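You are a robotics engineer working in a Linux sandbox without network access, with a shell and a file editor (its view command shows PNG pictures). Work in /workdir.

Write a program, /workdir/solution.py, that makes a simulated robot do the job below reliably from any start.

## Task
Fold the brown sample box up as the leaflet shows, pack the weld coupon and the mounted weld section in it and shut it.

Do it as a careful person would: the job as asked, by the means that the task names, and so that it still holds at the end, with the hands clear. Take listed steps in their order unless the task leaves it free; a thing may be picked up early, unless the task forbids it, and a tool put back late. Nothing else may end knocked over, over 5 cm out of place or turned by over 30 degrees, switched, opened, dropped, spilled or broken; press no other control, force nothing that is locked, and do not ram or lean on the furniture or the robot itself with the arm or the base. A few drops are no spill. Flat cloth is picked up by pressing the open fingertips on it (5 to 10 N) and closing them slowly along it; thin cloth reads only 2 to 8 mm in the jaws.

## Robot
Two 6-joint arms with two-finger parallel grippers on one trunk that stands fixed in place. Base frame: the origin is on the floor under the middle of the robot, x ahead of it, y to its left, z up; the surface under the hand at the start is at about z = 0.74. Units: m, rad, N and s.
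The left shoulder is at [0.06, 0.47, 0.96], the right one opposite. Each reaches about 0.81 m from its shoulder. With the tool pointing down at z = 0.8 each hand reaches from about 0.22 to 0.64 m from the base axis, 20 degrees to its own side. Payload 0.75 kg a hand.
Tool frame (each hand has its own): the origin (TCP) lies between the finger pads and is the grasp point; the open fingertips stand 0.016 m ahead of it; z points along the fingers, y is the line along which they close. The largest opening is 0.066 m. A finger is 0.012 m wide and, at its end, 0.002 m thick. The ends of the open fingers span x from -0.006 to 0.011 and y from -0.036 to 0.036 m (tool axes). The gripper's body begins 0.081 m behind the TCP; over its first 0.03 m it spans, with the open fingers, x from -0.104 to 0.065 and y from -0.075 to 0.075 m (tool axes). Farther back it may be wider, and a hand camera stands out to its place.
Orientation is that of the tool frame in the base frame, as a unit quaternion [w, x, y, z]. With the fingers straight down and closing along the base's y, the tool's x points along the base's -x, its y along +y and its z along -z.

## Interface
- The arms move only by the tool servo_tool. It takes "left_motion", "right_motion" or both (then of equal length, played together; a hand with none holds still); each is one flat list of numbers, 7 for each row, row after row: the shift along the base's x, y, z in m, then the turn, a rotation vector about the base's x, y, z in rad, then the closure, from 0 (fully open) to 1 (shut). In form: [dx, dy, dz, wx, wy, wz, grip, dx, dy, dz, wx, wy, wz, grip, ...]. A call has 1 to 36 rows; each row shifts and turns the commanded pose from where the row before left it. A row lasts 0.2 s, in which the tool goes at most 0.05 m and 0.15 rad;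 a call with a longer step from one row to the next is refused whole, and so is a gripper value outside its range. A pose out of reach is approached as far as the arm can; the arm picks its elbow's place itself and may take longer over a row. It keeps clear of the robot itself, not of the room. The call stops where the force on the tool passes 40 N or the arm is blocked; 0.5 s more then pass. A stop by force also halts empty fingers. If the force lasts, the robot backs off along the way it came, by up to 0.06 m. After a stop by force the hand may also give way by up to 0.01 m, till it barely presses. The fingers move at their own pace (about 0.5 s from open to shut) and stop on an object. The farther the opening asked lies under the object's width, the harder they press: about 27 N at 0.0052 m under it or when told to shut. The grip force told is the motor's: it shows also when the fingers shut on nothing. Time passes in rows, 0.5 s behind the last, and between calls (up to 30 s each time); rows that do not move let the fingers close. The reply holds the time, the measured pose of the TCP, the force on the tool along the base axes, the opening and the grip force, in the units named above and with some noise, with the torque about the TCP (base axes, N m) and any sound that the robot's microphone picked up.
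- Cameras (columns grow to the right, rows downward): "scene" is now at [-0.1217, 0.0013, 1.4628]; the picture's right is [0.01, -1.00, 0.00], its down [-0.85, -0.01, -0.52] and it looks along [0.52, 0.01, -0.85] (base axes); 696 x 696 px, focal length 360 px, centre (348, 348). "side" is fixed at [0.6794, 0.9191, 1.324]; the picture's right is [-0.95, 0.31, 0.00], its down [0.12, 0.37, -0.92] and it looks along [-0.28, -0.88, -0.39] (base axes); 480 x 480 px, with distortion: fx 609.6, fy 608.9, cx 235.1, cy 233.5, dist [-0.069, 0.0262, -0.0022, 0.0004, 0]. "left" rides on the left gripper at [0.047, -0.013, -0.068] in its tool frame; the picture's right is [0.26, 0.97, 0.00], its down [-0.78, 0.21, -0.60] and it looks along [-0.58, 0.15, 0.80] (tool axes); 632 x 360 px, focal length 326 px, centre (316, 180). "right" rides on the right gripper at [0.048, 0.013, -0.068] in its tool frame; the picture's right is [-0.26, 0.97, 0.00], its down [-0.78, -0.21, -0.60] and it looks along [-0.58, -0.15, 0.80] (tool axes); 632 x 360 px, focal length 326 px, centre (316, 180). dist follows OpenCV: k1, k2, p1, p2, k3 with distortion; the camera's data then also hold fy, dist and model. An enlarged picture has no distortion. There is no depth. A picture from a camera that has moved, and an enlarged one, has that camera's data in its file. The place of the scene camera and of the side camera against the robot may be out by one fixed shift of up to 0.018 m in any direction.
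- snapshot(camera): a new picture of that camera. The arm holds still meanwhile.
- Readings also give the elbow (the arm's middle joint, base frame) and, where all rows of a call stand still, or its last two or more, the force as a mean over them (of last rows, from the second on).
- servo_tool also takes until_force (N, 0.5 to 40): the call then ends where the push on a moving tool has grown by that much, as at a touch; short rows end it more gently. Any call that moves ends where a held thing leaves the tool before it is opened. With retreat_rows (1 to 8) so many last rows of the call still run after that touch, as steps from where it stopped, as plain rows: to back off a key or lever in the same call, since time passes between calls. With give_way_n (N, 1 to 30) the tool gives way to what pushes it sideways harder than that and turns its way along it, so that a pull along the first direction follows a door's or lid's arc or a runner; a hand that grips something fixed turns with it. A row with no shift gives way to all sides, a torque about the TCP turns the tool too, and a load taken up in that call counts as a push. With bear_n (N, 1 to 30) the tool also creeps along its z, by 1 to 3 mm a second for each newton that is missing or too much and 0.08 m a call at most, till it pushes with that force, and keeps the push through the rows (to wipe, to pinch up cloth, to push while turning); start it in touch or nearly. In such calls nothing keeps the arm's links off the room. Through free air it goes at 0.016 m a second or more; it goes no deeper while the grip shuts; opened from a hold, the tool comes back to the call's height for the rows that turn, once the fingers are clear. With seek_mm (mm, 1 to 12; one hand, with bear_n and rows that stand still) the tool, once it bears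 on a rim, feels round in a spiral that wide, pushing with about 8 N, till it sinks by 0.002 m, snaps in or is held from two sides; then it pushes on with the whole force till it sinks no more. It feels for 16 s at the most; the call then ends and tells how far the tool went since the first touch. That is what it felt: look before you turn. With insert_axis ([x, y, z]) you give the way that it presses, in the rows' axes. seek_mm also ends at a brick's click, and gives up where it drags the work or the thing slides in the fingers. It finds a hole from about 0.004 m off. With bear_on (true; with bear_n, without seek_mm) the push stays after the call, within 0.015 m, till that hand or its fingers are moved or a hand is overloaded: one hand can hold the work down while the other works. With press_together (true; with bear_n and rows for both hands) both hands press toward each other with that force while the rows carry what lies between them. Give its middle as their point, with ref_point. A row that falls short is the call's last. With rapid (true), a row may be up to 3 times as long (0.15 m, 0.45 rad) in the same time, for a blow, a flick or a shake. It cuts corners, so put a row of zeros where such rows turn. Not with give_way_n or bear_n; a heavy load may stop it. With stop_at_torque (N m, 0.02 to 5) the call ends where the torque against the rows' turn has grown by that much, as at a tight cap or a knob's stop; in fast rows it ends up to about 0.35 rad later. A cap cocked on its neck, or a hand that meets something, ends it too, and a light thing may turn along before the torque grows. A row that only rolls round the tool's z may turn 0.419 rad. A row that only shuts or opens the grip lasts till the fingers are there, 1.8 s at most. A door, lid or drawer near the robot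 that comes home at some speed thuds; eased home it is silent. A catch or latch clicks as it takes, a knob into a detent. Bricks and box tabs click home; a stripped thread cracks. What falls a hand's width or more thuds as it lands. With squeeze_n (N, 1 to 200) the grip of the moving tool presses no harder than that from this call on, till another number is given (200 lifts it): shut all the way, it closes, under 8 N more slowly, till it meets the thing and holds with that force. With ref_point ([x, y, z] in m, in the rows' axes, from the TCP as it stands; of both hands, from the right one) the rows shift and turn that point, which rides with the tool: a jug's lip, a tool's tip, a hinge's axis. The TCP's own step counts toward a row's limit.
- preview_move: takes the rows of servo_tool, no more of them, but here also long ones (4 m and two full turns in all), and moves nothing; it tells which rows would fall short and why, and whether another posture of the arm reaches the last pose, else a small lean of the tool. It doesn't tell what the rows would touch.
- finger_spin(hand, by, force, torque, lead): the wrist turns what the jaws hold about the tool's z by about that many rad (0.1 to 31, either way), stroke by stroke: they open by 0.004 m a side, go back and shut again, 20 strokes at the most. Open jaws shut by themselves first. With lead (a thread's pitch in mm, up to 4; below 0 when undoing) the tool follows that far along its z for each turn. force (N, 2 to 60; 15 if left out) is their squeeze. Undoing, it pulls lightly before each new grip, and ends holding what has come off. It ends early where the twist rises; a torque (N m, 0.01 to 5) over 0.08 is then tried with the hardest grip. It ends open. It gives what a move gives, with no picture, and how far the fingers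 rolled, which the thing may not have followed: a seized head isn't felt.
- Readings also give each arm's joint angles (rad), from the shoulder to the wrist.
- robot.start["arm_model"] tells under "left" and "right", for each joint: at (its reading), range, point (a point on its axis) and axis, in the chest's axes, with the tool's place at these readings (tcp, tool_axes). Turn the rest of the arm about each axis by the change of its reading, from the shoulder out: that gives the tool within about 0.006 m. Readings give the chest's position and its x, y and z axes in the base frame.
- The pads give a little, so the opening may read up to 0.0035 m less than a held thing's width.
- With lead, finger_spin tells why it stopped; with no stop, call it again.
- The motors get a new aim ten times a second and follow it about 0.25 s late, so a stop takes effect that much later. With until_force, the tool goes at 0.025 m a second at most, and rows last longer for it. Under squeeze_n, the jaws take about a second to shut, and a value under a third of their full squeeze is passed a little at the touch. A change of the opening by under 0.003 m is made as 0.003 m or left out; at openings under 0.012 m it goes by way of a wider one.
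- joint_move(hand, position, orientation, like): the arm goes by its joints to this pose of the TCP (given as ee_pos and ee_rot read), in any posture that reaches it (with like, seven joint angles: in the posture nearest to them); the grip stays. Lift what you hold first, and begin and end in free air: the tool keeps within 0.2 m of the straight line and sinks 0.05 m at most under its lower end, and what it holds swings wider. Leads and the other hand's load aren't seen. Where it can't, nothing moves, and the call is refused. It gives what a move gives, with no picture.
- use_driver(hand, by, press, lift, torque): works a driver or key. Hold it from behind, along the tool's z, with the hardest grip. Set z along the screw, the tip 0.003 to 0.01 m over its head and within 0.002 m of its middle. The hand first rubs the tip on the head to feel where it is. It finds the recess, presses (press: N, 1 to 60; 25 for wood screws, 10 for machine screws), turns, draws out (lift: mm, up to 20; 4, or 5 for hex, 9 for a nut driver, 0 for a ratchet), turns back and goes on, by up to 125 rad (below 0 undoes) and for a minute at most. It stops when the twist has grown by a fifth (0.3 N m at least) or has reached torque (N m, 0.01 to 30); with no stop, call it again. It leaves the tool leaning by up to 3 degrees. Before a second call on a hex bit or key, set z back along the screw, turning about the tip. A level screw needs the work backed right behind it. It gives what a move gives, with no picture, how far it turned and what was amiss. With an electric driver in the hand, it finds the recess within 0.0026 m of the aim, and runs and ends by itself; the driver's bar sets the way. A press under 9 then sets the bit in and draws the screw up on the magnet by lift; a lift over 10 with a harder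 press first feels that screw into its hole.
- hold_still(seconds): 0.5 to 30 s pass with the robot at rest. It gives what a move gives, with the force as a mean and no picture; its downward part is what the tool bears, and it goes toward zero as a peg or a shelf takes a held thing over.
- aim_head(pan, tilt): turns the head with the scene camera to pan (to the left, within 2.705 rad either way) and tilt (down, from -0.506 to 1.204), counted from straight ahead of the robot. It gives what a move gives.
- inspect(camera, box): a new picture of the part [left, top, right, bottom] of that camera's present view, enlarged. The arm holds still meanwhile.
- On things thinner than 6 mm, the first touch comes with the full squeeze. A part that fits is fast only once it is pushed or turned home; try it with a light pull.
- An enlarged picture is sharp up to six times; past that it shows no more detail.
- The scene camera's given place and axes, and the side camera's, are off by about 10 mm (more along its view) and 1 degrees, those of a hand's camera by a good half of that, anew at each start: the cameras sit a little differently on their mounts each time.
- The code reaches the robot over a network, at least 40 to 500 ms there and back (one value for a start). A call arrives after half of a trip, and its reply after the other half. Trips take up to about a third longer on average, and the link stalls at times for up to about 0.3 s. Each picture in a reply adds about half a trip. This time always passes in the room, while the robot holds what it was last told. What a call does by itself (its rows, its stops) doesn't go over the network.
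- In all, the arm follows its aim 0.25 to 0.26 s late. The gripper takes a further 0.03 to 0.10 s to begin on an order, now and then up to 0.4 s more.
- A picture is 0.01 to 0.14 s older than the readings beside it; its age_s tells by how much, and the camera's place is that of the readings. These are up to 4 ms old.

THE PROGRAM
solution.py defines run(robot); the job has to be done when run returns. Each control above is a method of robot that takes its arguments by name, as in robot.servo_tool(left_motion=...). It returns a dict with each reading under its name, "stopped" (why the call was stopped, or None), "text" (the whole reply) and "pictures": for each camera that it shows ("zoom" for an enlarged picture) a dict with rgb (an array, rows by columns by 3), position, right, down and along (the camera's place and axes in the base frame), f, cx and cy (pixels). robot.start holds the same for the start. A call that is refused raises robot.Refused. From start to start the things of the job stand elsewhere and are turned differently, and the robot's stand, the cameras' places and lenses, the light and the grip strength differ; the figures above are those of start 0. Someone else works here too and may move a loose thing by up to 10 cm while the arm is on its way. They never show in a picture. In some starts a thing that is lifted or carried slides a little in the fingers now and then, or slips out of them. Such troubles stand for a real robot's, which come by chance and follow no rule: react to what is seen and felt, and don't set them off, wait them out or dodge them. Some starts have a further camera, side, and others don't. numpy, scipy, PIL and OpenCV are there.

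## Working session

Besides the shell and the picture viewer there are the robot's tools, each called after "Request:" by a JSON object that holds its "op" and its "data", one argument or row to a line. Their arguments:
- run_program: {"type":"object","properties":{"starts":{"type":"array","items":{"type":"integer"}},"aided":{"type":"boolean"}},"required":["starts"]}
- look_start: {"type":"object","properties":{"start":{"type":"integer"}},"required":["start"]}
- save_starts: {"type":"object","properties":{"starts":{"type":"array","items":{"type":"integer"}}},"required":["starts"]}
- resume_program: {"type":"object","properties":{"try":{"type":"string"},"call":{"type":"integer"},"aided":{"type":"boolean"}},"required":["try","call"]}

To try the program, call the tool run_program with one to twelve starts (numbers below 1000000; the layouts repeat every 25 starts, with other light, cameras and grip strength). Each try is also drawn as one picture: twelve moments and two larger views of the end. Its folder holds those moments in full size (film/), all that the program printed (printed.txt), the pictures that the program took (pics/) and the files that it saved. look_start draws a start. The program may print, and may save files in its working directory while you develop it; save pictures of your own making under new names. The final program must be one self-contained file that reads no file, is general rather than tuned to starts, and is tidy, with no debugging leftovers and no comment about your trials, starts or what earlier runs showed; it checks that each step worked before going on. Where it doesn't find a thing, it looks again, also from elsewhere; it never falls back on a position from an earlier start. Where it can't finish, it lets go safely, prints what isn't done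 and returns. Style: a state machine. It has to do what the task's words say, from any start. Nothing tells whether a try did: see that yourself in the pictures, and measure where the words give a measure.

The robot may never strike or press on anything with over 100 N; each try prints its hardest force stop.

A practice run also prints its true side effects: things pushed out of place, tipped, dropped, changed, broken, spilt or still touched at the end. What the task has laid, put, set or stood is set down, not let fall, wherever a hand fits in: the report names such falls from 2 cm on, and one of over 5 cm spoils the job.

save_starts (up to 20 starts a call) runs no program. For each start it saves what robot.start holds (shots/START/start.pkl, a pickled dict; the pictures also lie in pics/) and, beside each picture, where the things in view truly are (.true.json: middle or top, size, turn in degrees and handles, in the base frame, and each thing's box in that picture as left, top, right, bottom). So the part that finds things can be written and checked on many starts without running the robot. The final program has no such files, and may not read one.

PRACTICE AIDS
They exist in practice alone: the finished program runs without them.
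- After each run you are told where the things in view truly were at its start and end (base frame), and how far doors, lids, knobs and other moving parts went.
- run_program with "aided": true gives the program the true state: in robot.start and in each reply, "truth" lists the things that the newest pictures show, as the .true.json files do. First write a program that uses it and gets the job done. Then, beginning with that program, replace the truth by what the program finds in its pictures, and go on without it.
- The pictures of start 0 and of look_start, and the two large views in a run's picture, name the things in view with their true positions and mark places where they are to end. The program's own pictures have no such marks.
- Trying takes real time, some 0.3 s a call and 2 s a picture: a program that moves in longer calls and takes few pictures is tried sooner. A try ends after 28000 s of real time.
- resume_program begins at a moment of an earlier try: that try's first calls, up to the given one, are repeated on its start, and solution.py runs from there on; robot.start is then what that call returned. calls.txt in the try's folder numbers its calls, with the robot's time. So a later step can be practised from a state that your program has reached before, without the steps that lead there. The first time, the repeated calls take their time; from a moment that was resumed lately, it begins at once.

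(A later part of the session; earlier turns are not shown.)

View /workdir/runs/067_start200/film.png

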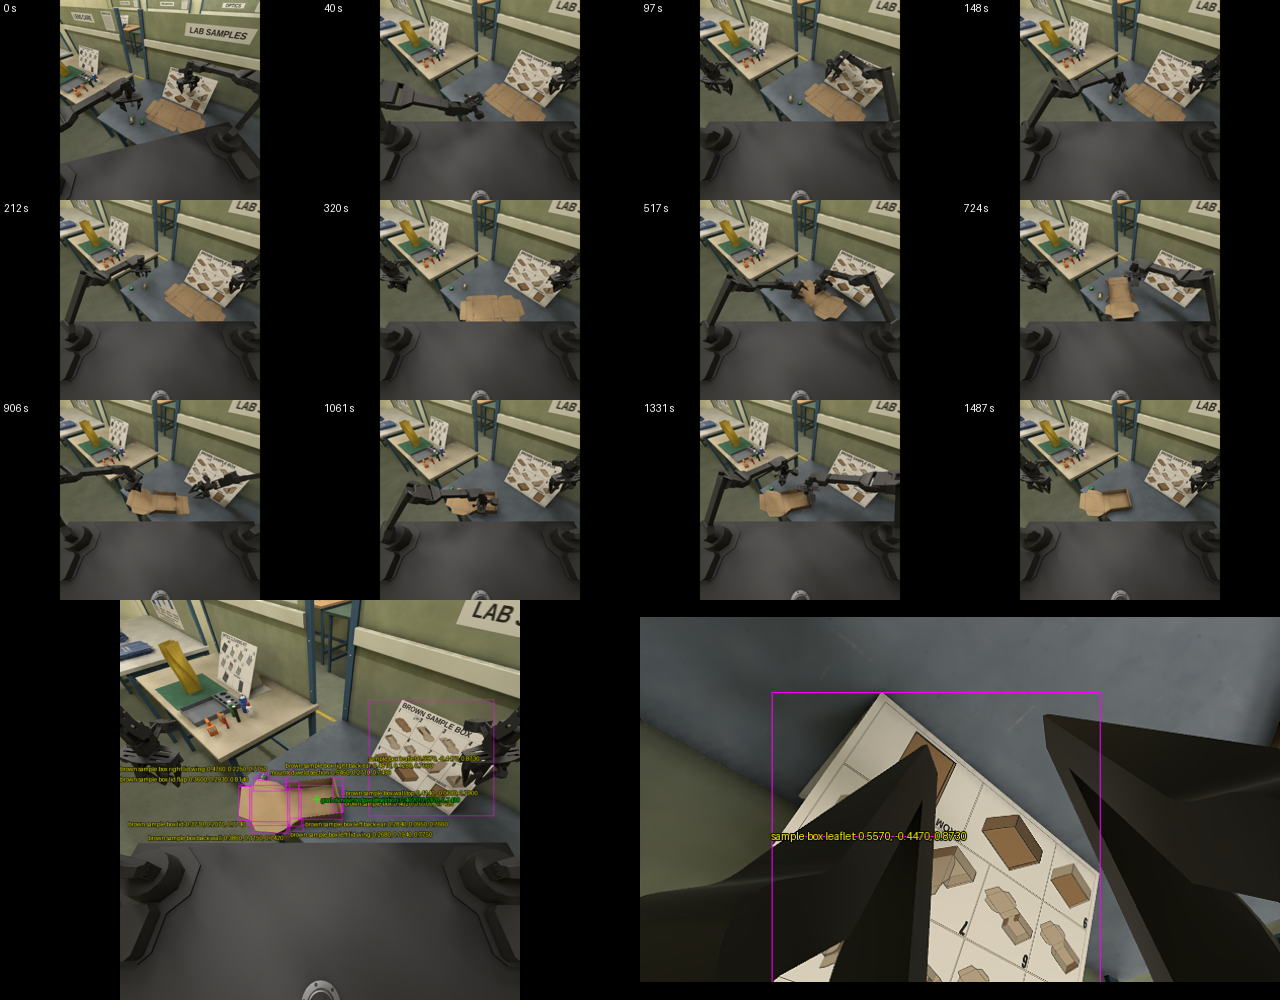

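```bash
cd /workdir/dev; sed -n 1,420p d_ops.py
```

```text
# ---------------------------------------------------------------- the moves that the jobs are made of

VERTICAL = np.diag([0.0, 0.0, 1.0])
CREASE, UPRIGHT = 1.4, 92


class Hands(Body):
    def __init__(self, robot):
        super().__init__(robot)
        self.room, self.card = Room(), np.zeros((1, 3))

    def work_at(self, place, box, room):
        for arm in self.arms.values():
            arm.work = place
        self.room, self.card = room, place.world(box.cloud())

    def clearance(self, hand, steps, grip):
        gap, points, obstacle = np.inf, hand_points(grip), np.vstack([self.card, *(thing.points for thing in self.room.things)])
        for q in steps:
            p, R = forward(hand, q)[:2]
            gap = min(gap, self.room.gap(points @ R.T + p), self.room.gap(forearm(hand, q)) - 0.04,
                      hand_gap(grip, (obstacle - p) @ R), (points @ R[2]).min() + p[2] - TABLE)
        return gap

    def travel(self, goals):
        """Takes the arms to these joint angles and grips, arching the shoulder as far as is needed to pass over things."""
        ways = {}
        for hand, (goal, grip) in goals.items():
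            arm = self.arms[hand]
            start = inverse(hand, *arm.goal)
            routes = []
            for arch in (0, 0.15, 0.3, 0.45):
                up = np.array([0, -arch, 0, 0, 0, 0])
                route = [start + (goal - start) * share + up for share in (0.1, 0.9) if arch] + [goal]
                routes.append((min(0.04, self.clearance(hand, joint_steps([start, *route])[1:-1:2], grip)) - 0.01 * arch, route))
                if routes[-1][0] > 0.03:
                    break
            ways[hand] = arm.joint_way(max(routes, key=lambda r: r[0])[1], grip)
        self.move(ways)
        self.expect_free(goals, 0.06)

    def expect_free(self, hands, within):
        for hand in hands:
            if np.linalg.norm(self.arms[hand].error) > within:
                raise Trouble(f"the {hand} hand has been held up on its way")

    def ferry(self, hand, stroke, held, margin):
        """Carries a held item, its corners given in the tool's axes, to above this stroke: round tall things and low over the rest."""
        arm, work = self.arms[hand], self.arms[hand].work
        way = [dict(to=arm.aim, R=work.R.T @ arm.goal[1]),
               *arm.joint_way([inverse(hand, work.world(stroke.tcps[0] + UP * 0.04), work.R @ stroke.R)], arm.grip)]
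        places, shares = np.array([[*w["to"][:2], TABLE + 0.026] for w in way]), np.linspace(0, 1, len(way))[:, None]
        inward = unit(-work.world(places) * [1, 1, 0]) @ work.R * np.minimum(1, 4 * np.minimum(shares, 1 - shares))
        low = [thing for thing in self.room.things if thing.corners[:, 2].max() < TABLE + 0.05]
        tall = self.room.without(*low)

        def crowded(bulge):
            gaps = [min(tall.gap(work.world(at + (hand_points(0.4) - arm.point) @ w["R"].T)), tall.gap(work.world(at[None])) - 0.045)
                    for at, w in zip(places + bulge * inward, way)]
            return np.sum(np.maximum(0, 0.025 - np.array(gaps)) ** 2)

        places += min((0, 0.02, 0.04, 0.07, 0.1, 0.14, -0.04), key=crowded) * inward
        obstacle = work.local(np.vstack([self.card, *(thing.points for thing in low)]))
        for at, w in zip(places, way):
            below = obstacle[np.linalg.norm(obstacle[:, :2] - at[:2], axis=1) < 0.06, 2].max(initial=TABLE + 0.003)
            at[2] = below + margin - (held @ w["R"][2]).min()
            while at[2] < TABLE + 0.2 and hand_gap(0.4, (obstacle - at) @ w["R"] + arm.point) < 0.008:
                at[2] += 0.01
        self.move({hand: [dict(w, to=np.r_[places[k, :2], places[max(0, k - 1):k + 2, 2].max()], step=0.025)
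                          for k, w in enumerate(way)]}, holding=True)
        self.expect_free([hand], 0.014)

    def home(self, *hands):
        hands = hands or HANDS
        self.travel({hand: (HOME[hand], self.arms[hand].grip) for hand in hands})
        astray = [hand for hand in hands if np.linalg.norm(self.arms[hand].error) > 0.004]
        if astray:
            self.move({hand: self.arms[hand].joint_way([HOME[hand] - 0.06, HOME[hand]], self.arms[hand].grip) + [{}]
                       for hand in astray})
            for hand in astray:
                self.arms[hand].register()

    def hover(self, strokes):
        goals = {}
        for hand, k in strokes.items():
            arm = self.arms[hand]
            arm.point = k.point
            goals[hand] = inverse(hand, arm.work.world(k.tcps[0] + UP * HOVER), arm.work.R @ k.R), k.grip
        self.travel(goals)

    def let_go(self, *hands, by=UP * 0.02):
        for hand in hands:
            self.arms[hand].anchor()
            self.arms[hand].bias = np.zeros(6)
        self.move({hand: [dict(push=np.zeros(3), rows=2, heading=unit(by)), dict(to=self.arms[hand].aim + by, step=0.01)]
                   for hand in hands})

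    def leave(self, *hands):
        aims = {hand: self.arms[hand].aim for hand in hands}
        self.move({hand: [dict(to=aim + UP * max(0, TABLE + HOVER + 0.02 - aim[2]))] for hand, aim in aims.items()})
        self.home(*hands)

    def free(self):
        """Opens both hands, wherever they are, and takes them home. A held item is first lowered till it rests."""
        for hand, arm in self.arms.items():
            arm.restart()
            if arm.holds_item:
                with suppress(Trouble):
                    self.move({hand: [dict(to=np.r_[arm.aim[:2], TABLE + 0.008], step=0.005)]}, holding=True, until_force=20)
                self.move({hand: [dict(grip=0.2, rows=3)]})
        self.move({hand: [dict(grip=min(arm.grip, 0.5), rows=3)] for hand, arm in self.arms.items()})
        self.leave(*HANDS)

    def touch(self, spots):
        """Lowers the fingertips till they rest on what lies at these places."""
        self.move({hand: [dict(to=at + UP * 0.03), dict(to=at + UP * 0.008, step=0.011)] for hand, at in spots.items()})
        self.expect_free(spots, 0.018)
        self.settle(*spots, within=0.0015, tries=1)
        sinking = dict(spots)
        for depth in np.arange(-0.002, 0.018, 0.003):
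            before = {hand: self.arms[hand].tip[2] for hand in sinking}
            self.move({hand: [dict(to=at - UP * depth, step=0.004, heading=-UP)] for hand, at in sinking.items()})
            sinking = {hand: at for hand, at in sinking.items()
                       if depth < 0 or self.arms[hand].error[2] < 0.002 or before[hand] - self.arms[hand].tip[2] > 0.001}
            if not sinking:
                break
        for hand in spots:
            self.arms[hand].anchor(VERTICAL)

    def press(self, hand, at, force):
        self.touch({hand: at})
        self.move({hand: [dict(push=-min(force, 18) * UP, rows=3, heading=-UP)]})
        if force > 18:
            self.move({hand: [dict(push=-np.clip(force + 19 - self.arms[hand].force[2], 12, force) * UP, rows=2)]})

    def pinch(self, hand, at):
        self.move({hand: [dict(to=at, step=0.03)]})
        self.settle(hand, within=0.002, tries=1)
        self.move({hand: [dict(grip=1.0, rows=3)]})

    def meet_edge(self, hand, way, force):
        """Slides a fingertip lightly along the table till it pushes on an edge with this force."""
        arm, hold = self.arms[hand], self.arms[other(hand)].push
        start = arm.tip
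        self.move({hand: [dict(push=-UP, heading=UP, rows=2)]})
        for share in (0.15, 0.3, 0.5, 0.75, 1, 1, 1, 1):
            gone = (arm.tip - start) @ way
            self.move({hand: [dict(to=start + way * (gone + 0.0015), heading=way, rows=2, push=force * share * way - UP)],
                       other(hand): [dict(push=hold - 0.5 * force * share * way, rows=2)]})
            if (arm.tip - start) @ way > 0.02:
                break
            if share == 1 and (arm.tip - start) @ way - gone < 0.0007:
                return
        raise Trouble("the fingertip found no edge")

    def sweep(self, hand, waypoint, angles, hold, back):
        """Carries a fingertip round a crease, holds it there so that the crease sets, and goes back."""
        arm = self.arms[hand]
        for a, b in zip(angles, angles[1:]):
            self.move({hand: [waypoint(x, 1) for x in ((a + b) / 2, b)]})
            arm.correct(0.7)
        self.settle(hand, tries=6)
        self.wait(hold)
        arm.bias = arm.bias * 0.5
        self.move({hand: [waypoint(x, 0.8 - k / 5) for k, x in enumerate(np.linspace(angles[-1], back, 6)[1:])]})


# ---------------------------------------------------------------- the jobs

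PRESSING = any_roll(tool_directions((0, 15, 30, 42), 30))
FROM_THE_FRONT = [R for R in any_roll(tool_directions((50, 56), 15)) if R[1, 2] > 0.7]


def pressing(routes, boxes, touched=("floor", "lid", "back wall"), orientations=PRESSING):
    """Choices that bring the shut fingertips along one of these routes, each a list of places and a cost."""
    return Choices((Stroke(R, 0, 1.0, path + lift, cost + 1.5 * (1 + R[2, 2]))
                    for R in orientations for lift in [UP * overhang(R, 0)] for path, cost in routes), boxes, touched)


def lifting_orientations(out):
    """Orientations in which one finger's inner face looks at an edge, leaning back from it a little."""
    for lean in (12, 20, 30):
        c, s = np.cos(rad(lean)), np.sin(rad(lean))
        face, down = UP * s - out * c, -UP * c - out * s
        for skew in (0, 14, -14, 28, -28):
            for side in (-1, 1):
                yield frame(rot(face * rad(skew)) @ down, -side * face), side, ((lean - 14) / 18) ** 2 + (skew / 28) ** 2


def ramp_orientations(axis, inward, least):
    """Orientations in which one open finger's inner face is a ramp under an edge that runs along this axis."""
    for z in tool_directions((22, 28, 35, 42, 50)):
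        face = unit(np.cross(z, axis))
        face = face * np.sign(face[2])
        lean = deg(np.arcsin(face[2]))
        if z @ inward > 0 and least <= lean <= 62:
            for side in (-1, 1):
                yield frame(z, -side * face), side, lean, max(0, (least + 20 - lean) / 16) ** 2 + 0.8 * (z @ axis) ** 2


class Slide(Job):
    """Moves the box over the table, along a way that is known to be clear."""

    name, STEPS = "move the box", 40

    def standing(self, room, place):
        return 0

    def leg(self, room, way):
        """The plan for as much of the way as can be done in one go."""
        for count in range(min(len(way), self.STEPS + 1), 1, -1):
            self.way = way[:count]
            plan = self.plan(room, *(way[k] for k in np.unique(np.linspace(0, count - 1, max(4, count // 2)).astype(int))),
                             limit=4.5 if count > 4 else WORST)
            if plan.hand:
                return plan
        return Plan()


class Drag(Slide):
    """Slides the box under the fingertips of both hands. These slip round on the card, so they turn farther than the box is to."""

    FORCE, SLIP, STEPS = 5.0, 1.3, 6

    def __init__(self, box):
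        spots = {"floor": [(0, -40), (0, 40)], "inner wall": [(-60, -158), (60, -158)], "front wall": [(0, -106)], "back wall": [(0, 106)],
                 "lid": [(0, 200)], "right side": [(115, -55), (115, 40)], "left side": [(-115, -55), (-115, 40)]}
        lying = [name for name in spots if box.frame(name)[0][2, 2] > 0.998]
        choices = pressing([(np.array([spot(*xy)]), 0) for name in lying for xy in spots[name]], [box], (*lying, "wall top"),
                           any_roll(tool_directions((0, 20, 38), 45), 45))
        super().__init__(box, choices, choices)
        self.together += crowding(np.linalg.norm(choices.paths - choices.paths[:, 0], axis=-1) - 0.12, 0.2)

    def perform(self, hands, hand, worker, holder):
        strokes, start = {hand: worker, other(hand): holder}, self.way[0]
        hands.touch({h: k.path[0] for h, k in strokes.items()})
        hands.move({h: [dict(rows=5)] for h in HANDS}, bear_n=self.FORCE)
        steps = [start.of(place) for place in self.way]
        pivot = np.mean([k.path[0] for k in strokes.values()], 0)
        ways = {h: [] for h in HANDS}
        for h in HANDS:
            tips = [step.world(pivot) + turn(2, self.SLIP * wrap(step.yaw)) @ (hands.arms[h].aim - pivot) for step in steps]
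            ways[h] = [dict(to=to, R=step.R @ strokes[h].R, rows=4, push=4 * (to - last) / (np.linalg.norm(to - last) + 0.003))
                       for step, to, last in zip(steps[1:], tips[1:], tips)] + [dict(rows=3)]
        hands.move(ways, bear_n=self.FORCE)
        for arm in hands.arms.values():
            arm.restart()
        hands.let_go(*HANDS, by=UP * 0.03)


class Carry(Slide):
    """Pinches a standing wall and slides the box by it. The jaws never lean outward, since that would open the wall's crease."""

    GRIP = 0.4

    def __init__(self, box, walls):
        strokes, pinched = [], box if box.rolled else box.folded({name: max(box.angles[name], UPRIGHT + 1) for name in walls})
        for name in walls:
            normal = pinched.frame(name)[0][:, 2]
            for along in (-0.04, 0, 0.04):
                at = pinched.point(name, PANELS[name].at(0.028, along, 0.0034 * (name == "front wall")))
                for skew in (0, 15, -15, 30, -30):
                    z = rot(normal * rad(skew)) @ -(pinched.frame(name)[0] @ PANELS[name].out)
                    strokes += [Stroke(frame(z, side * normal), 0, self.GRIP, [at], (skew / 30) ** 2) for side in (-1, 1)]
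        super().__init__(box, Choices(strokes, [box], (*walls, "wall top", "inner wall")))

    def perform(self, hands, hand, worker, holder):
        hands.pinch(hand, worker.path[0])
        steps = [self.way[0].of(place) for place in self.way]
        way = [dict(to=step.world(worker.path[0]) + UP * 0.002, R=step.R @ worker.R, step=0.02) for step in steps]
        hands.move({hand: way}, holding=True)
        hands.settle(hand, within=0.003, tries=1)
        hands.move({hand: [dict(grip=self.GRIP, rows=2)]})


def sliding(box, room, way):
    """The job that takes the box farthest along this way, and its plan."""
    walls = [name for name in ("left side", "right side") if 60 < box.angles[name] < 112] + ["front wall"] * box.rolled
    if walls:
        job = Carry(box, walls)
        plan = job.leg(room, way)
        if plan.hand:
            return job, plan
    job = Drag(box)
    return job, job.leg(room, way)


class RaiseLid(Job):
    """Lifts the flap's edge by friction, so that the lid's crease sets a little folded and the box can rock on it."""

    name, TOP, FORCE = "lid", 58, 8.0

    def __init__(self, box):
        flap = PANELS["flap"]
        self.out, self.radius = flap.out, flap.length + PANELS["lid"].length
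        self.angles = np.linspace(max(0, box.angles["lid"]), self.TOP, 15)
        boxes = [box.folded({"lid": a}) for a in self.angles[::7]]
        edges = {along: np.array([b.point("flap", flap.at(flap.length, along)) for b in boxes]) for along in (-0.04, 0, 0.04)}
        workers = (Stroke(R, side, 0.0, edge + UP * (overhang(R, side) - CARD / 2), cost + (along / 0.08) ** 2)
                   for R, side, cost in lifting_orientations(self.out) for along, edge in edges.items())
        routes = [(np.array([spot(x, 103)]), abs(x) / 80) for x in (-45, 0, 45)]
        super().__init__(box.folded({"lid": 20}), Choices(workers, boxes, ("flap",)), pressing(routes, boxes[-1:]))

    def perform(self, hands, hand, worker, holder):
        arm, out = hands.arms[hand], self.out
        hands.press(other(hand), holder.path[0], 20)
        spokes = np.outer(np.cos(rad(self.angles)), out) + np.outer(np.sin(rad(self.angles)), UP)
        height, start = spokes[0][2] * self.radius, worker.path[0] + out * 0.008
        if height < 0.012:
            hands.touch({hand: start - UP * height})
        else:
            hands.move({hand: [dict(to=start - UP * 0.01, step=0.02)]})
        hands.meet_edge(hand, -spokes[0], self.FORCE)
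        hinge = arm.tip - spokes[0] * self.radius
        hands.move({hand: [dict(to=hinge + r * self.radius, push=-self.FORCE * r) for r in spokes[1:]]})
        hands.wait(3)
        hands.move({hand: [dict(push=np.zeros(3), rows=3, heading=out)], other(hand): [dict(push=-20 * UP, rows=3)]})
        hands.let_go(hand, by=out * 0.05 + UP * 0.02)
        hands.let_go(other(hand))


class FoldOver(Job):
    """Rocks the box on its raised lid to get a finger under a flat panel, then folds that panel up and over."""

    def __init__(self, box, name, top, hold=8):
        self.name, self.top, self.hold = name, top, hold
        panel = self.panel = PANELS[name]
        self.on_lid, lid = panel.parent == "lid", box.angles["lid"] + box.angles["back wall"]
        whole_front = name == "front wall"
        length = 0.0997 if whole_front else panel.length
        self.radius, self.down = length - 0.013, box.rocked(lid) if self.on_lid else box
        tilt = deg(np.arcsin(0.026 / abs(panel.at(length, panel.rim)[1] - PANELS["lid"].hinge[1])))
        rocked = box.rocked(np.clip(lid - tilt if self.on_lid else tilt + FLEX, 0, lid))
        angles = np.linspace(0, top, 5)[1:]
        boxes = [rocked, rocked] + [self.down.folded({name: a}) for a in angles]
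        workers = []
        for along in panel.rim + np.array([0, -0.18, 0.18]) * panel.width:
            under = np.array([self.down.point(panel.parent, panel.at(d, along, -CARD / 2)) for d in (length + 0.012, self.radius)])
            arc = [self.place(a, along) for a in angles]
            for R, side, lean, cost in ramp_orientations(panel.axis, -panel.out, 18 if whole_front else 28):
                workers.append(Stroke(R, side, 0.0, [*(under + UP * overhang(R, side)), *arc],
                                      cost + ((along - panel.rim) / 0.06) ** 2, lean=lean, along=along))
        touched = (name, "inner wall", *(n for n, p in PANELS.items() if p.parent == name))
        routes = []
        for a in (0.015, -0.03):
            for b in (-0.035, 0, 0.035):
                at = PANELS[panel.parent].corners.mean(0) + UP * CARD / 2 + panel.out * a + panel.axis * b
                first = at if self.on_lid else flat(0, 205)
                routes.append((np.array([box.point("lid", first), rocked.point("lid", first), self.down.point(panel.parent, at)]),
                               ((a - 0.015) / 0.07) ** 2 + (b / 0.07) ** 2))
        super().__init__(box.creased(name, top), Choices(workers, boxes, touched), pressing(routes, [box, rocked, boxes[-1]]),
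                         (([0, 1, -2], slice(None)), (slice(0, -2), [2])))

    def place(self, angle, along):
        return self.down.folded({self.name: angle}).point(self.name, self.panel.at(self.radius, along, -0.0024))

    def perform(self, hands, hand, worker, holder):
        helper, out = other(hand), self.panel.out
        hands.move({helper: [dict(to=holder.path[0] + UP * 0.012), dict(to=holder.path[1], step=0.008)]})
        hands.settle(helper, tries=1)
        hands.touch({hand: worker.path[0]})
        level = UP * (hands.arms[hand].tip[2] - worker.path[0][2])
        outside, under = worker.path[:2] + level
        hands.move({hand: [dict(to=outside + UP * 0.005, heading=UP, rows=2), dict(to=under + UP * 0.003, step=0.008)]})
        hands.settle(hand, within=0.0015, tries=1)
        hands.move({hand: [dict(to=under, push=-6 * UP, rows=2)]})
        if not self.on_lid:
            hands.move({helper: [dict(to=holder.path[0], step=0.008), dict(to=holder.path[0] + UP * 0.035),
                                 dict(to=holder.path[2] + UP * 0.07)]})
        hands.press(helper, holder.path[2], 26)

        def waypoint(angle, load):
            normal = rad(max(angle, 85 - worker.lean))
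            force = load * CREASE * self.panel.width / self.radius
            return dict(to=self.place(angle, worker.along) + level, push=force * (UP * np.cos(normal) - out * np.sin(normal)), rows=2)

        hands.sweep(hand, waypoint, np.linspace(0, self.top, 8), self.hold, self.top * 0.45)
        hands.let_go(hand, by=out * 0.02)
        hands.let_go(helper, by=holder.path[0] - holder.path[2] + UP * 0.01 if self.on_lid else UP * 0.02)


class FoldEar(Job):
    """Pinches the ear of a standing side and turns it round its crease, into the box."""

    GRIP = 0.5

    def __init__(self, box, name, top):
        self.name, panel = name, PANELS[name]
        inward, along = -PANELS[panel.parent].out, -panel.out
        self.angles = np.linspace(box.angles[name], top, 9)
        boxes = [box] + [box.folded({panel.parent: 89 if box.rolled else UPRIGHT, name: a}) for a in self.angles]
        middle = panel.at(0.039) + inward * 0.0005
        path = [b.point(name, middle) for b in boxes]
        frames = np.array([b.frame(name)[0] for b in boxes])
        workers = [Stroke(frames @ frame(inward + panel.out * np.tan(rad(skew)), side * UP), 0, [self.GRIP] + [1.0] * len(self.angles),
                          path, (skew / 20) ** 2) for skew in (0, 10, -10, 20, -20) for side in (-1, 1)]
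        routes = [(np.array([inward * x + along * y + spot(0, 0)]), (x / 0.12) ** 2 + (y / 0.15) ** 2)
                  for x in (0, 0.045) for y in (-0.02, 0.02, 0.06)]
        super().__init__(box.creased(name, top).folded({panel.parent: 90}),
                         Choices(workers, boxes, (name, panel.parent)), pressing(routes, boxes[-1:]))

    def perform(self, hands, hand, worker, holder):
        hands.press(other(hand), holder.path[0], 14)
        hands.pinch(hand, worker.path[0])
        way = [dict(to=to, R=R) for to, R in zip(worker.path[1:], worker.turns[1:])]
        hands.move({hand: way})
        hands.wait(4)
        back = [w for w, angle in zip(way, self.angles) if angle > 0.5 * self.angles[-1]]
        hands.move({hand: back[::-1] + [dict(grip=self.GRIP, rows=2)]})
        hands.let_go(*HANDS)


class RollFront(Job):
    """Pushes the front wall upright, rolls the inner wall over the ears and pinches it home."""

    name, GRIP = "inner wall", 0.15
    # The leading fingertip's y and z and the opening, in mm; the push inward and downward, in N.
    ROLL = ((-78, 66, 56, 6, 1), (-68, 62, 56, 7, 4), (-57, 58, 56, 6, 6), (-51, 45, 56, 3, 7), (-46, 40, 36, 6, 9), (-48, 28, 33, 4, 9))
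```

```bash
cd /workdir/runs/067_start200; wc -l calls.txt; grep -n "blocked" calls.txt | head -3 | cut -c1-250; tail -5 calls.txt | cut -c1-200; ls pics | tail -12; ls film
```

```text
684 calls.txt
680 1478.8 s inspect
681 1479.3 s inspect
682 1484.3 s servo_tool
683 1485.4 s servo_tool
684 1486.5 s servo_tool
725_zoom.json
725_zoom.png
726_zoom.json
726_zoom.png
727_zoom.json
727_zoom.png
729_zoom.json
729_zoom.png
737_zoom.json
737_zoom.png
738_zoom.json
738_zoom.png
00_0s.png
01_40s.png
02_97s.png
03_148s.png
04_212s.png
05_320s.png
06_517s.png
07_724s.png
08_906s.png
09_1061s.png
10_1331s.png
11_1487s.png
```

```bash
cd /workdir/dev; sed -n 420,742p d_ops.py
```

```text
    ROLL = ((-78, 66, 56, 6, 1), (-68, 62, 56, 7, 4), (-57, 58, 56, 6, 6), (-51, 45, 56, 3, 7), (-46, 40, 36, 6, 9), (-48, 28, 33, 4, 9))

    def __init__(self, box):
        panel, now = PANELS["inner wall"], box.angles["wall top"] + box.angles["inner wall"]
        rising = [box.folded({"front wall": a}) for a in np.linspace(min(box.angles["front wall"] + 25, 80), 90, 3)]
        pushed = panel.at(np.interp(now, (5, 30), (0.024, 0.006)), 0, -CARD / 2)
        arc = np.array([b.point("inner wall", pushed) for b in rising])
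        edge = box.point("inner wall", panel.at(panel.length))
        start = np.array([0, box.cloud()[:, 1].min() - 0.022, min(edge[2] - 0.02, arc[0, 2])])
        path = np.array([start, *arc, *(spot(0, y, z) for y, z, *_ in self.ROLL[2:4])])
        workers = [Stroke(frame(turn(1, rad(skew)) @ -UP, np.array([0.0, side, 0.0])), side, self.GRIP, path + [x, 0, 0],
                          (skew / 25) ** 2 + (x / 0.04) ** 2)
                   for x in (-0.02, 0, 0.02) for skew in (0, 14, -14, 28, -28) for side in (-1, 1)]
        routes = [(np.array([spot(x, y)]), (x / 80) ** 2 + ((y - 50) / 80) ** 2) for x in (-30, 0, 30) for y in (50, 100)]
        boxes = [box, *rising, *(rising[-1].folded({"wall top": top, "inner wall": 14}) for top in (65, 92))]
        front = ("front wall", "wall top", "inner wall", "right front ear", "left front ear")
        super().__init__(box.folded(dict.fromkeys((*front, "right side", "left side"), 90)),
                         Choices(workers, boxes, front), pressing(routes, boxes[-2:-1]))

    def perform(self, hands, hand, worker, holder):
        arm, helper, x = hands.arms[hand], other(hand), worker.path[0][0] / MM
        hands.press(helper, holder.path[0], 22)
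        hands.sounds = ""
        hands.move({hand: [dict(to=worker.path[0], step=0.025)]})
        hands.settle(hand, within=0.002, tries=1)
        hands.move({hand: [dict(to=to, push=np.array([0, 3.0, 0]), rows=2) for to in worker.path[1:4]]})
        for y, z, gap, inward, down in self.ROLL[:3] + self.ROLL:
            grip = 1 - gap * MM / OPENING
            to = spot(x, y, z) + worker.R @ (arm.point - fingertip(worker.side, grip))
            hands.move({hand: [dict(to=to, grip=grip, push=np.array([0.0, inward, -down]), rows=3)]})
            arm.correct(0.5)
        if arm.error[2] > 0.012:
            raise Trouble("the inner wall does not go down behind the ears")
        arm.point, arm.bias, low = TIP, np.zeros(6), spot(x, -78, 6)
        hands.move({hand: [dict(to=low + [0, 0.007, 0], grip=0.55, push=-9 * UP, rows=6)], helper: [dict(push=-16 * UP, rows=2)]})
        if arm.error[2] > 0:
            hands.move({hand: [dict(push=-18 * UP, rows=3)]})
        hands.move({hand: [dict(push=np.zeros(3), heading=UP, rows=2), dict(to=low, grip=1.0, rows=5)]})
        upright = frame(worker.R[:, 2] * [1, 0, 1], worker.R[:, 1] * [0, 1, 0])
        for back in (-6, -9, -11, -11):
            for lean in (13, back):
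                hands.move({hand: [dict(R=turn(0, rad(lean)) @ upright, rows=4)]})
            if "click" in hands.sounds:
                break
        hands.move({hand: [dict(R=upright, grip=0.85, rows=4), dict(grip=0.7, rows=3), dict(grip=0.1, rows=3)]})
        hands.let_go(*HANDS)

    def give_up(self, hands, plan):
        hands.move({plan.hand: [dict(grip=0.0, rows=3)]})
        hands.let_go(plan.hand, by=UP * 0.07)
        hands.let_go(other(plan.hand))


class SeatTabs(Job):
    """Leans the fingers on the rolled wall's top, which sends its tabs into their slots."""

    name, optional = "tabs", True

    def __init__(self, box):
        strokes = (Stroke(R, 0, 1.0, [spot(x, -58, 46)], (x / 60) ** 2 + 4 * (0.83 - R[1, 2]))
                   for x in (-30, 0, 30) for R in FROM_THE_FRONT)
        super().__init__(box, Choices(strokes, [box], ("front wall", "wall top", "inner wall")))

    def perform(self, hands, hand, worker, holder):
        hands.press(hand, worker.path[0], 22)
        hands.let_go(hand, by=np.array([0, -0.008, 0.016]))


class Crimp(Job):
    """Pushes a panel that already stands farther over, so that it springs back less."""

    def __init__(self, box, name, top, hold=8):
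        self.name, self.hold, panel = name, hold, PANELS[name]
        self.panel, self.radius = panel, panel.length - 0.013
        self.down = box.rocked(box.angles["lid"] + box.angles["back wall"]) if panel.parent == "lid" else box
        self.angles = np.linspace(box.angles[name], top, 5)
        boxes = [self.down.folded({name: a}) for a in (self.angles[0], *self.angles)]
        workers = []
        for along in panel.rim + np.array([0, -0.18, 0.18]) * panel.width:
            arc, cost = [self.place(a, along) for a in self.angles], ((along - panel.rim) / 0.06) ** 2
            workers += [Stroke(R, 0, 1.0, [arc[0] + panel.out * 0.022, *arc], cost + 3 * (0.6 + R[:, 2] @ panel.out) ** 2, along=along)
                        for R in PRESSING if R[:, 2] @ panel.out < -0.2]
        routes = [(np.array([b.point(panel.parent, at) for b in (box, self.down)]), ((a - 0.015) / 0.07) ** 2 + (k / 0.07) ** 2)
                  for a in (0.015, -0.03) for k in (-0.035, 0, 0.035)
                  for at in [PANELS[panel.parent].corners.mean(0) + UP * CARD / 2 + panel.out * a + panel.axis * k]]
        touched = (name, *(n for n, p in PANELS.items() if p.parent == name))
        super().__init__(box.creased(name, top), Choices(workers, boxes, touched), pressing(routes, [box, boxes[-1]]))

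    def place(self, angle, along):
        return self.down.folded({self.name: angle}).point(self.name, self.panel.at(self.radius, along, -0.004))

    def perform(self, hands, hand, worker, holder):
        helper, out = other(hand), self.panel.out
        hands.move({helper: [dict(to=holder.path[0] + UP * 0.012), dict(to=holder.path[1] + UP * 0.03, step=0.01)]})
        hands.press(helper, holder.path[1], 26)
        hands.move({hand: [dict(to=worker.path[0], step=0.03)]})
        hands.settle(hand, within=0.002, tries=1)

        def waypoint(angle, load):
            force = load * CREASE * self.panel.width / self.radius * min(1, (angle - self.angles[0]) / 40)
            return dict(to=self.place(angle, worker.along), push=force * (UP * np.cos(rad(angle)) - out * np.sin(rad(angle))), rows=2)

        hands.sweep(hand, waypoint, self.angles, self.hold, self.angles[-1] * 0.55)
        hands.let_go(hand, by=out * 0.02)
        hands.let_go(helper, by=holder.path[0] - holder.path[1] + UP * 0.015)


class CreaseBack(Job):
    """Pins the back wall to the table and tips the tray up by one side, which folds the back wall's crease."""

    name, GRIP, TOP = "back wall", 0.4, 55

    def __init__(self, box):
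        angles = np.r_[0, np.linspace(0, self.TOP, 6), 0.4 * self.TOP]
        boxes = [box] + [box.tipped(a) for a in angles[1:]]
        self.turns = turn(0, -rad(angles))
        workers = []
        for name, y, first, swing in product(("left side", "right side"), (-0.04, -0.02), (40, 30, 20), (self.TOP, 40)):
            side, R = PANELS[name], box.frame(name)[0]
            path = [b.point(name, side.at(0.026) + [0, y, 0]) for b in boxes]
            leans = turn(0, rad(first - angles * swing / self.TOP))
            workers += [Stroke(leans @ frame(-R @ side.out, k * R[:, 2]), 0, [self.GRIP] + [1.0] * 6 + [self.GRIP], path,
                               (y + 0.04) * 8 + (self.TOP - swing) / 30) for k in (-1, 1)]
        routes = [(np.array([spot(x, 116)]), (x / 40) ** 2) for x in (-15, 0, 15)]
        super().__init__(box.folded({"back wall": 21}), Choices(workers, boxes, ("left side", "right side")),
                         pressing(routes, [boxes[-2]]), ((slice(0, -2), [0]),))

    def perform(self, hands, hand, worker, holder):
        hands.press(other(hand), holder.path[0], 20)
        hands.pinch(hand, worker.path[0])
        way = [dict(to=to, R=R, step=0.015, push=2.5 * T[:, 2]) for to, R, T in zip(worker.path, worker.turns, self.turns)]
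        hands.move({hand: way[2:-1]}, holding=True)
        hands.wait(8)
        hands.move({hand: [*way[-3:3:-1], dict(way[-1], push=np.zeros(3))]}, holding=True)
        hands.let_go(other(hand), by=UP * 0.035)
        hands.move({hand: [dict(way[1], push=np.zeros(3)), dict(grip=self.GRIP, rows=2)],
                    other(hand): [dict(to=holder.path[0] + [0, -0.01, 0.08], rows=5)]})
        hands.let_go(hand)


class Shut(Job):
    """One open hand strokes the lid over and ends astride its crease; the other holds the front wall, then tucks the flap in."""

    STAGES = ((43, 40, 0.11), (43, 42, 0.046), (59, 43, 0.046), (74, 44, 0.046), (87, 46, 0.046), (90, 54, 0.046), (90, 70, 0.046))
    name, ASTRIDE = "shut", (71, 81, 88)

    def __init__(self, box):
        now, lid, flap = (box.angles["back wall"], box.angles["lid"]), PANELS["lid"], PANELS["flap"]
        stages = [stage for stage in self.STAGES if sum(stage[:2]) > sum(now) + 8]
        boxes = [box, box] + [box.folded({"back wall": back, "lid": angle}) for back, angle, _ in stages]
        boxes += [box.folded({"back wall": 90, "lid": angle, "flap": box.angles["flap"] if angle < 75 else 92}) for angle in self.ASTRIDE]
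        workers = []
        for R, along in product(any_roll(tool_directions((22, 30, 38)), 15), (-0.025, 0, 0.025)):
            side = np.sign(R[2, 1]) or 1
            behind = -side * OPENING * R[:, 1]
            if behind[1] > 0.046 and 0.028 < -behind[2] < 0.043 and R[1, 2] < -0.25:
                radii = [stage[2] for stage in stages] + [(behind[1] - 0.001) / np.sin(rad(angle)) for angle in self.ASTRIDE]
                edge = box.point("lid", lid.at(lid.length, along)) - UP * 0.03
                path = [edge + [0, 0.04, 0], edge + [0, 0.005, 0]]
                path += [b.point("lid", lid.at(r, along, -0.003)) for b, r in zip(boxes[2:], radii)]
                workers.append(Stroke(R, side, 0.0, path, (along / 0.05) ** 2 + (behind[0] / 0.03) ** 2))
        ajar, half, shut = boxes[-3:]
        self.folds = np.linspace(box.angles["flap"], 108, 5)
        tuckers = []
        for x in (-0.03, 0, 0.03):
            arc = [ajar.folded({"flap": angle}).point("flap", flap.at(0.026, x, -0.003)) for angle in self.folds]
            path = [spot(x / MM, -58, 46), spot(x / MM, -135, 66), arc[0] + [0, -0.012, 0.022], *arc, spot(x / MM, arc[-1][1] / MM, 56),
                    spot(x / MM, -95, 62), half.point("lid", lid.at(0.14, x, -0.025)), shut.point("lid", lid.at(0.138, x, -0.002))]
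            tuckers += [Stroke(R, 0, 1.0, path, (x / 0.06) ** 2 + 4 * (0.83 - R[1, 2])) for R in FROM_THE_FRONT]
        super().__init__(box.folded({"back wall": 88, "lid": 93, "flap": 86}), Choices(workers, boxes, ("lid", "flap", "back wall"), True),
                         Choices(tuckers, [boxes[-5], boxes[-4], *[ajar] * 6, half, half, half, shut],
                                 ("front wall", "wall top", "inner wall", "flap", "lid")), ((slice(-6, -2), slice(0, -2)),))

    def perform(self, hands, hand, worker, holder):
        helper, forward = other(hand), np.array([0.0, -1.0, 0.0])
        hands.press(helper, holder.path[0], 20)
        hands.move({hand: [dict(to=worker.path[0], step=0.03)]})
        hands.settle(hand, within=0.003, tries=1)
        for to in worker.path[1:-4]:
            hands.move({hand: [dict(to=to, step=0.015)]})
        hands.let_go(helper, by=0.008 * forward + UP * 0.016)
        hands.move({helper: [dict(to=holder.path[1], step=0.02)]})
        hands.move({hand: [dict(to=to, step=0.005, push=-3.5 * UP) for to in worker.path[-4:-2]]})
        hands.move({helper: [dict(to=holder.path[2] + 0.03 * forward, step=0.02), dict(to=holder.path[2], step=0.015)]})
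        hands.settle(*HANDS, within=0.0015, tries=1)
        for to, load in zip(holder.path[3:8], (0, 1, 3, 5, 6)):
            hands.move({helper: [dict(to=to, rows=3, push=-load * forward)], hand: [dict(push=0.7 * load * forward - 3.5 * UP, rows=3)]})
        hands.move({helper: [dict(to=holder.path[8], rows=5)], hand: [dict(to=worker.path[-2], push=4 * forward - 8 * UP, rows=5)]})
        hands.move({helper: [dict(to=holder.path[9], push=np.zeros(3), rows=3)], hand: [dict(push=-8 * UP, rows=3)]})
        hands.move({helper: [dict(to=holder.path[10] + 0.03 * forward, step=0.02), dict(to=holder.path[10], step=0.02)]})
        hands.move({helper: [dict(to=holder.path[11], step=0.008), dict(push=-15 * UP, rows=3)]})
        hands.wait(8)
        hands.let_go(hand, by=UP * 0.03 - 0.01 * forward)
        hands.let_go(helper)
        hands.wait(3)


class Transfer(Job):
    """Picks an item up from the table and sets it down at one of these targets: places in the box's frame, each with a cost."""

    def __init__(self, box, item, loose, targets, base):
        self.name, self.item, self.loose, self.base, self.picking = item.name, item, loose, base, {}
        self.grip, self.targets = 0.2 if item.round else 0.36, [place for place, _ in targets]
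        turns = product(range(0, 360, 30), [0]) if item.round else product((0, 180), (0, 15, -15, 30, -30))
        self.grasps = [(turn(2, rad(yaw)) @ turn(1, rad(tilt)) @ frame(-UP, np.array([0.0, 1.0, 0.0])), turn(2, rad(skew)),
                        min(2, (tilt / 30) ** 2) + (skew / 20) ** 2)
                       for yaw, skew in turns for tilt in (0, 15, -15, 30, -30, 40, -40, 48, -48)]
        super().__init__(box, Choices((Stroke(place.R @ R, 0, self.grip, [place.p + UP * (base + 0.006 + overhang(R, 0))], cost)
                                       for R, *_ in self.grasps for place, cost in targets), [box], ("floor",)))

    def picks(self, place):
        """The ways to take hold of the item with the box standing here."""
        source, beside = place.of(self.item.place), [place.local(item.solid.points) for item in self.loose if item is not self.item]
        return Choices((Stroke(source.R @ skew @ R, 0, 0.0, [source.p + UP * (TABLE + 0.006 + overhang(R, 0))], cost)
                        for R, skew, cost in self.grasps), [Box(self.outcome.angles, [*self.outcome.load, *beside])], ("floor",))

    def flight(self, place):
        """For each target, the cost of having to lift the item over the raised lid."""
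        lines = np.linspace(place.local(self.item.place.p), [target.p for target in self.targets], 12)[..., :2]
        near = cdist(lines.reshape(-1, 2), self.sweep[self.sweep[:, 2] > TABLE + 0.06, :2]) < 0.055
        return 1.6 * near.any(1).reshape(12, -1).any(0)

    def plan(self, room, place, limit=WORST):
        best, picks, puts = Plan(), None, self.workers
        standing = self.standing(room, place) if self.base > TABLE else 0
        for hand in HANDS if standing < limit else ():
            if hand not in self.picking:
                self.picking[hand] = self.picks(place).costs(hand, [place], room.without(*(item.solid for item in self.loose)))[0]
            putting = puts.costs(hand, [place], self.room(room), limit - standing - self.picking[hand].min())[0]
            total = self.picking[hand][:, None] + putting.reshape(-1, len(self.targets)) + standing
            if total.min() < limit:
                total += self.flight(place)
            while total.min() < limit:
                picks = picks or self.picks(place)
                i, k = np.unravel_index(total.argmin(), total.shape)
                j = i * len(self.targets) + k
                if not picks.checked[i]:
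                    total[i] += picks.check_box(i)
                elif not puts.checked[j]:
                    total[i, k] += puts.check_box(j)
                else:
                    limit = total[i, k]
                    best = Plan(limit, hand, picks.strokes[i])
                    best.worker.put, best.target = puts.strokes[j], self.targets[k]
            picks = None
        return best

    def room(self, room):
        return room.without(self.item.solid)

    def moved(self, place, plan):
        return [Item(self.name, place.then(plan.target), self.base)]

    def lines_up(self, eyes, plan):
        """Comes down over the item and shifts the grasp to where the hand's camera shows it."""
        arm, grasp = eyes.hands.arms[plan.hand], plan.worker
        eyes.hands.move({plan.hand: [dict(to=grasp.path[0] + UP * 0.035, step=0.03), {}, {}]})
        shift = align(self.item, *eyes.hand_view(plan.hand))
        if shift is not None:
            self.item = Item(self.name, Place(*(self.item.place.p + shift)[:2], self.item.place.yaw))
            grasp.path = grasp.path + shift @ arm.work.R
        return shift is not None

    def perform(self, hands, hand, worker, holder):
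        arm = hands.arms[hand]
        hands.move({hand: [dict(to=worker.path[0] + UP * 0.03), dict(to=worker.path[0] + UP * 0.004, step=0.012)]})
        hands.expect_free([hand], 0.008)
        hands.settle(hand, within=0.002, tries=2)
        hands.move({hand: [dict(to=worker.path[0], step=0.004), dict(grip=1.0, rows=5)]})
        if not arm.holds_item:
            raise Trouble(f"the {self.name} is not in the jaws")
        self.set_down(hands, hand, worker, worker.put, 0.013)

    def set_down(self, hands, hand, grasp, stroke, margin):
        hands.ferry(hand, stroke, (hands.arms[hand].work.local(self.item.corners) - grasp.path[0]) @ grasp.R, margin)
        hands.settle(hand, within=0.002, tries=1)
        hands.touch({hand: stroke.path[0]})
        if not hands.arms[hand].holds_item:
            raise Trouble(f"the {self.name} slipped out of the jaws")
        hands.move({hand: [dict(grip=stroke.grip, rows=3)]})
        hands.let_go(hand)

    def give_up(self, hands, plan):
        hands.let_go(plan.hand)
        if hands.arms[plan.hand].holds_item:
            self.set_down(hands, plan.hand, plan.worker, plan.worker, 0.03)


def packing(box, item, loose):
    """Sets an item on one half of the box's floor, clear of where the flap and the wings come down and of what lies there already."""
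    targets = []
    for yaw, x, y in product(rad(np.arange(0, 360, 30)), (-1, 1), (-1, 1)):
        half = Item(item.name, Place(0, 0, yaw)).corners.max(0) + 0.004 * item.round
        place = Place(x * (0.068 - half[0]), 0.006 + y * (0.05 - half[1]), yaw)
        gap = min((Item(item.name, place).solid.distance(points).min() for points in box.load), default=1)
        targets.append((gap, place, 0.3 * (y < 0)))
    least = min(0.008, max(gap for gap, *_ in targets))
    return Transfer(box, item, loose, [target for gap, *target in targets if gap >= least], TABLE + CARD)


class Nudge(Job):
    """Presses on an item that lies too near a wall, at this place in the box's frame, and slides it toward the floor's middle."""

    optional = True

    def __init__(self, box, name, place):
        self.name, self.item, corners = f"nudge the {name}", name, Item(name, place).corners - STOWAGE_MIDDLE
        inward = np.maximum(0, -corners.min(0) - STOWAGE + 0.014) - np.maximum(0, corners.max(0) - STOWAGE + 0.014)
        top, self.target = place.p + UP * (TABLE + CARD + SIZES[name][2]), Place(*(place.p + inward)[:2], place.yaw)
        routes = [(np.array([spot(x, y)]), 0) for x in (-45, 0, 45) for y in (-30, 10, 50)]
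        routes += [(np.array([[*points.mean(0)[:2], points[:, 2].max() + 0.006]]), 1) for points in box.load]
        super().__init__(box, pressing([(np.array([top, top + inward * [1, 1, 0]]), 0)], [box, box]),
                         pressing([route for route in routes if np.linalg.norm(route[0] - top) > 0.08], [box]))

    def moved(self, place, plan):
        return [Item(self.item, place.then(self.target), TABLE + CARD)]

    def perform(self, hands, hand, worker, holder):
        hands.press(other(hand), holder.path[0], 18)
        hands.press(hand, worker.path[0], 12)
        way = worker.path[1] - worker.path[0]
        hands.move({hand: [dict(to=hands.arms[hand].aim + way, step=0.004, push=6 * unit(way) - 12 * UP)]})
        hands.let_go(*HANDS)
```

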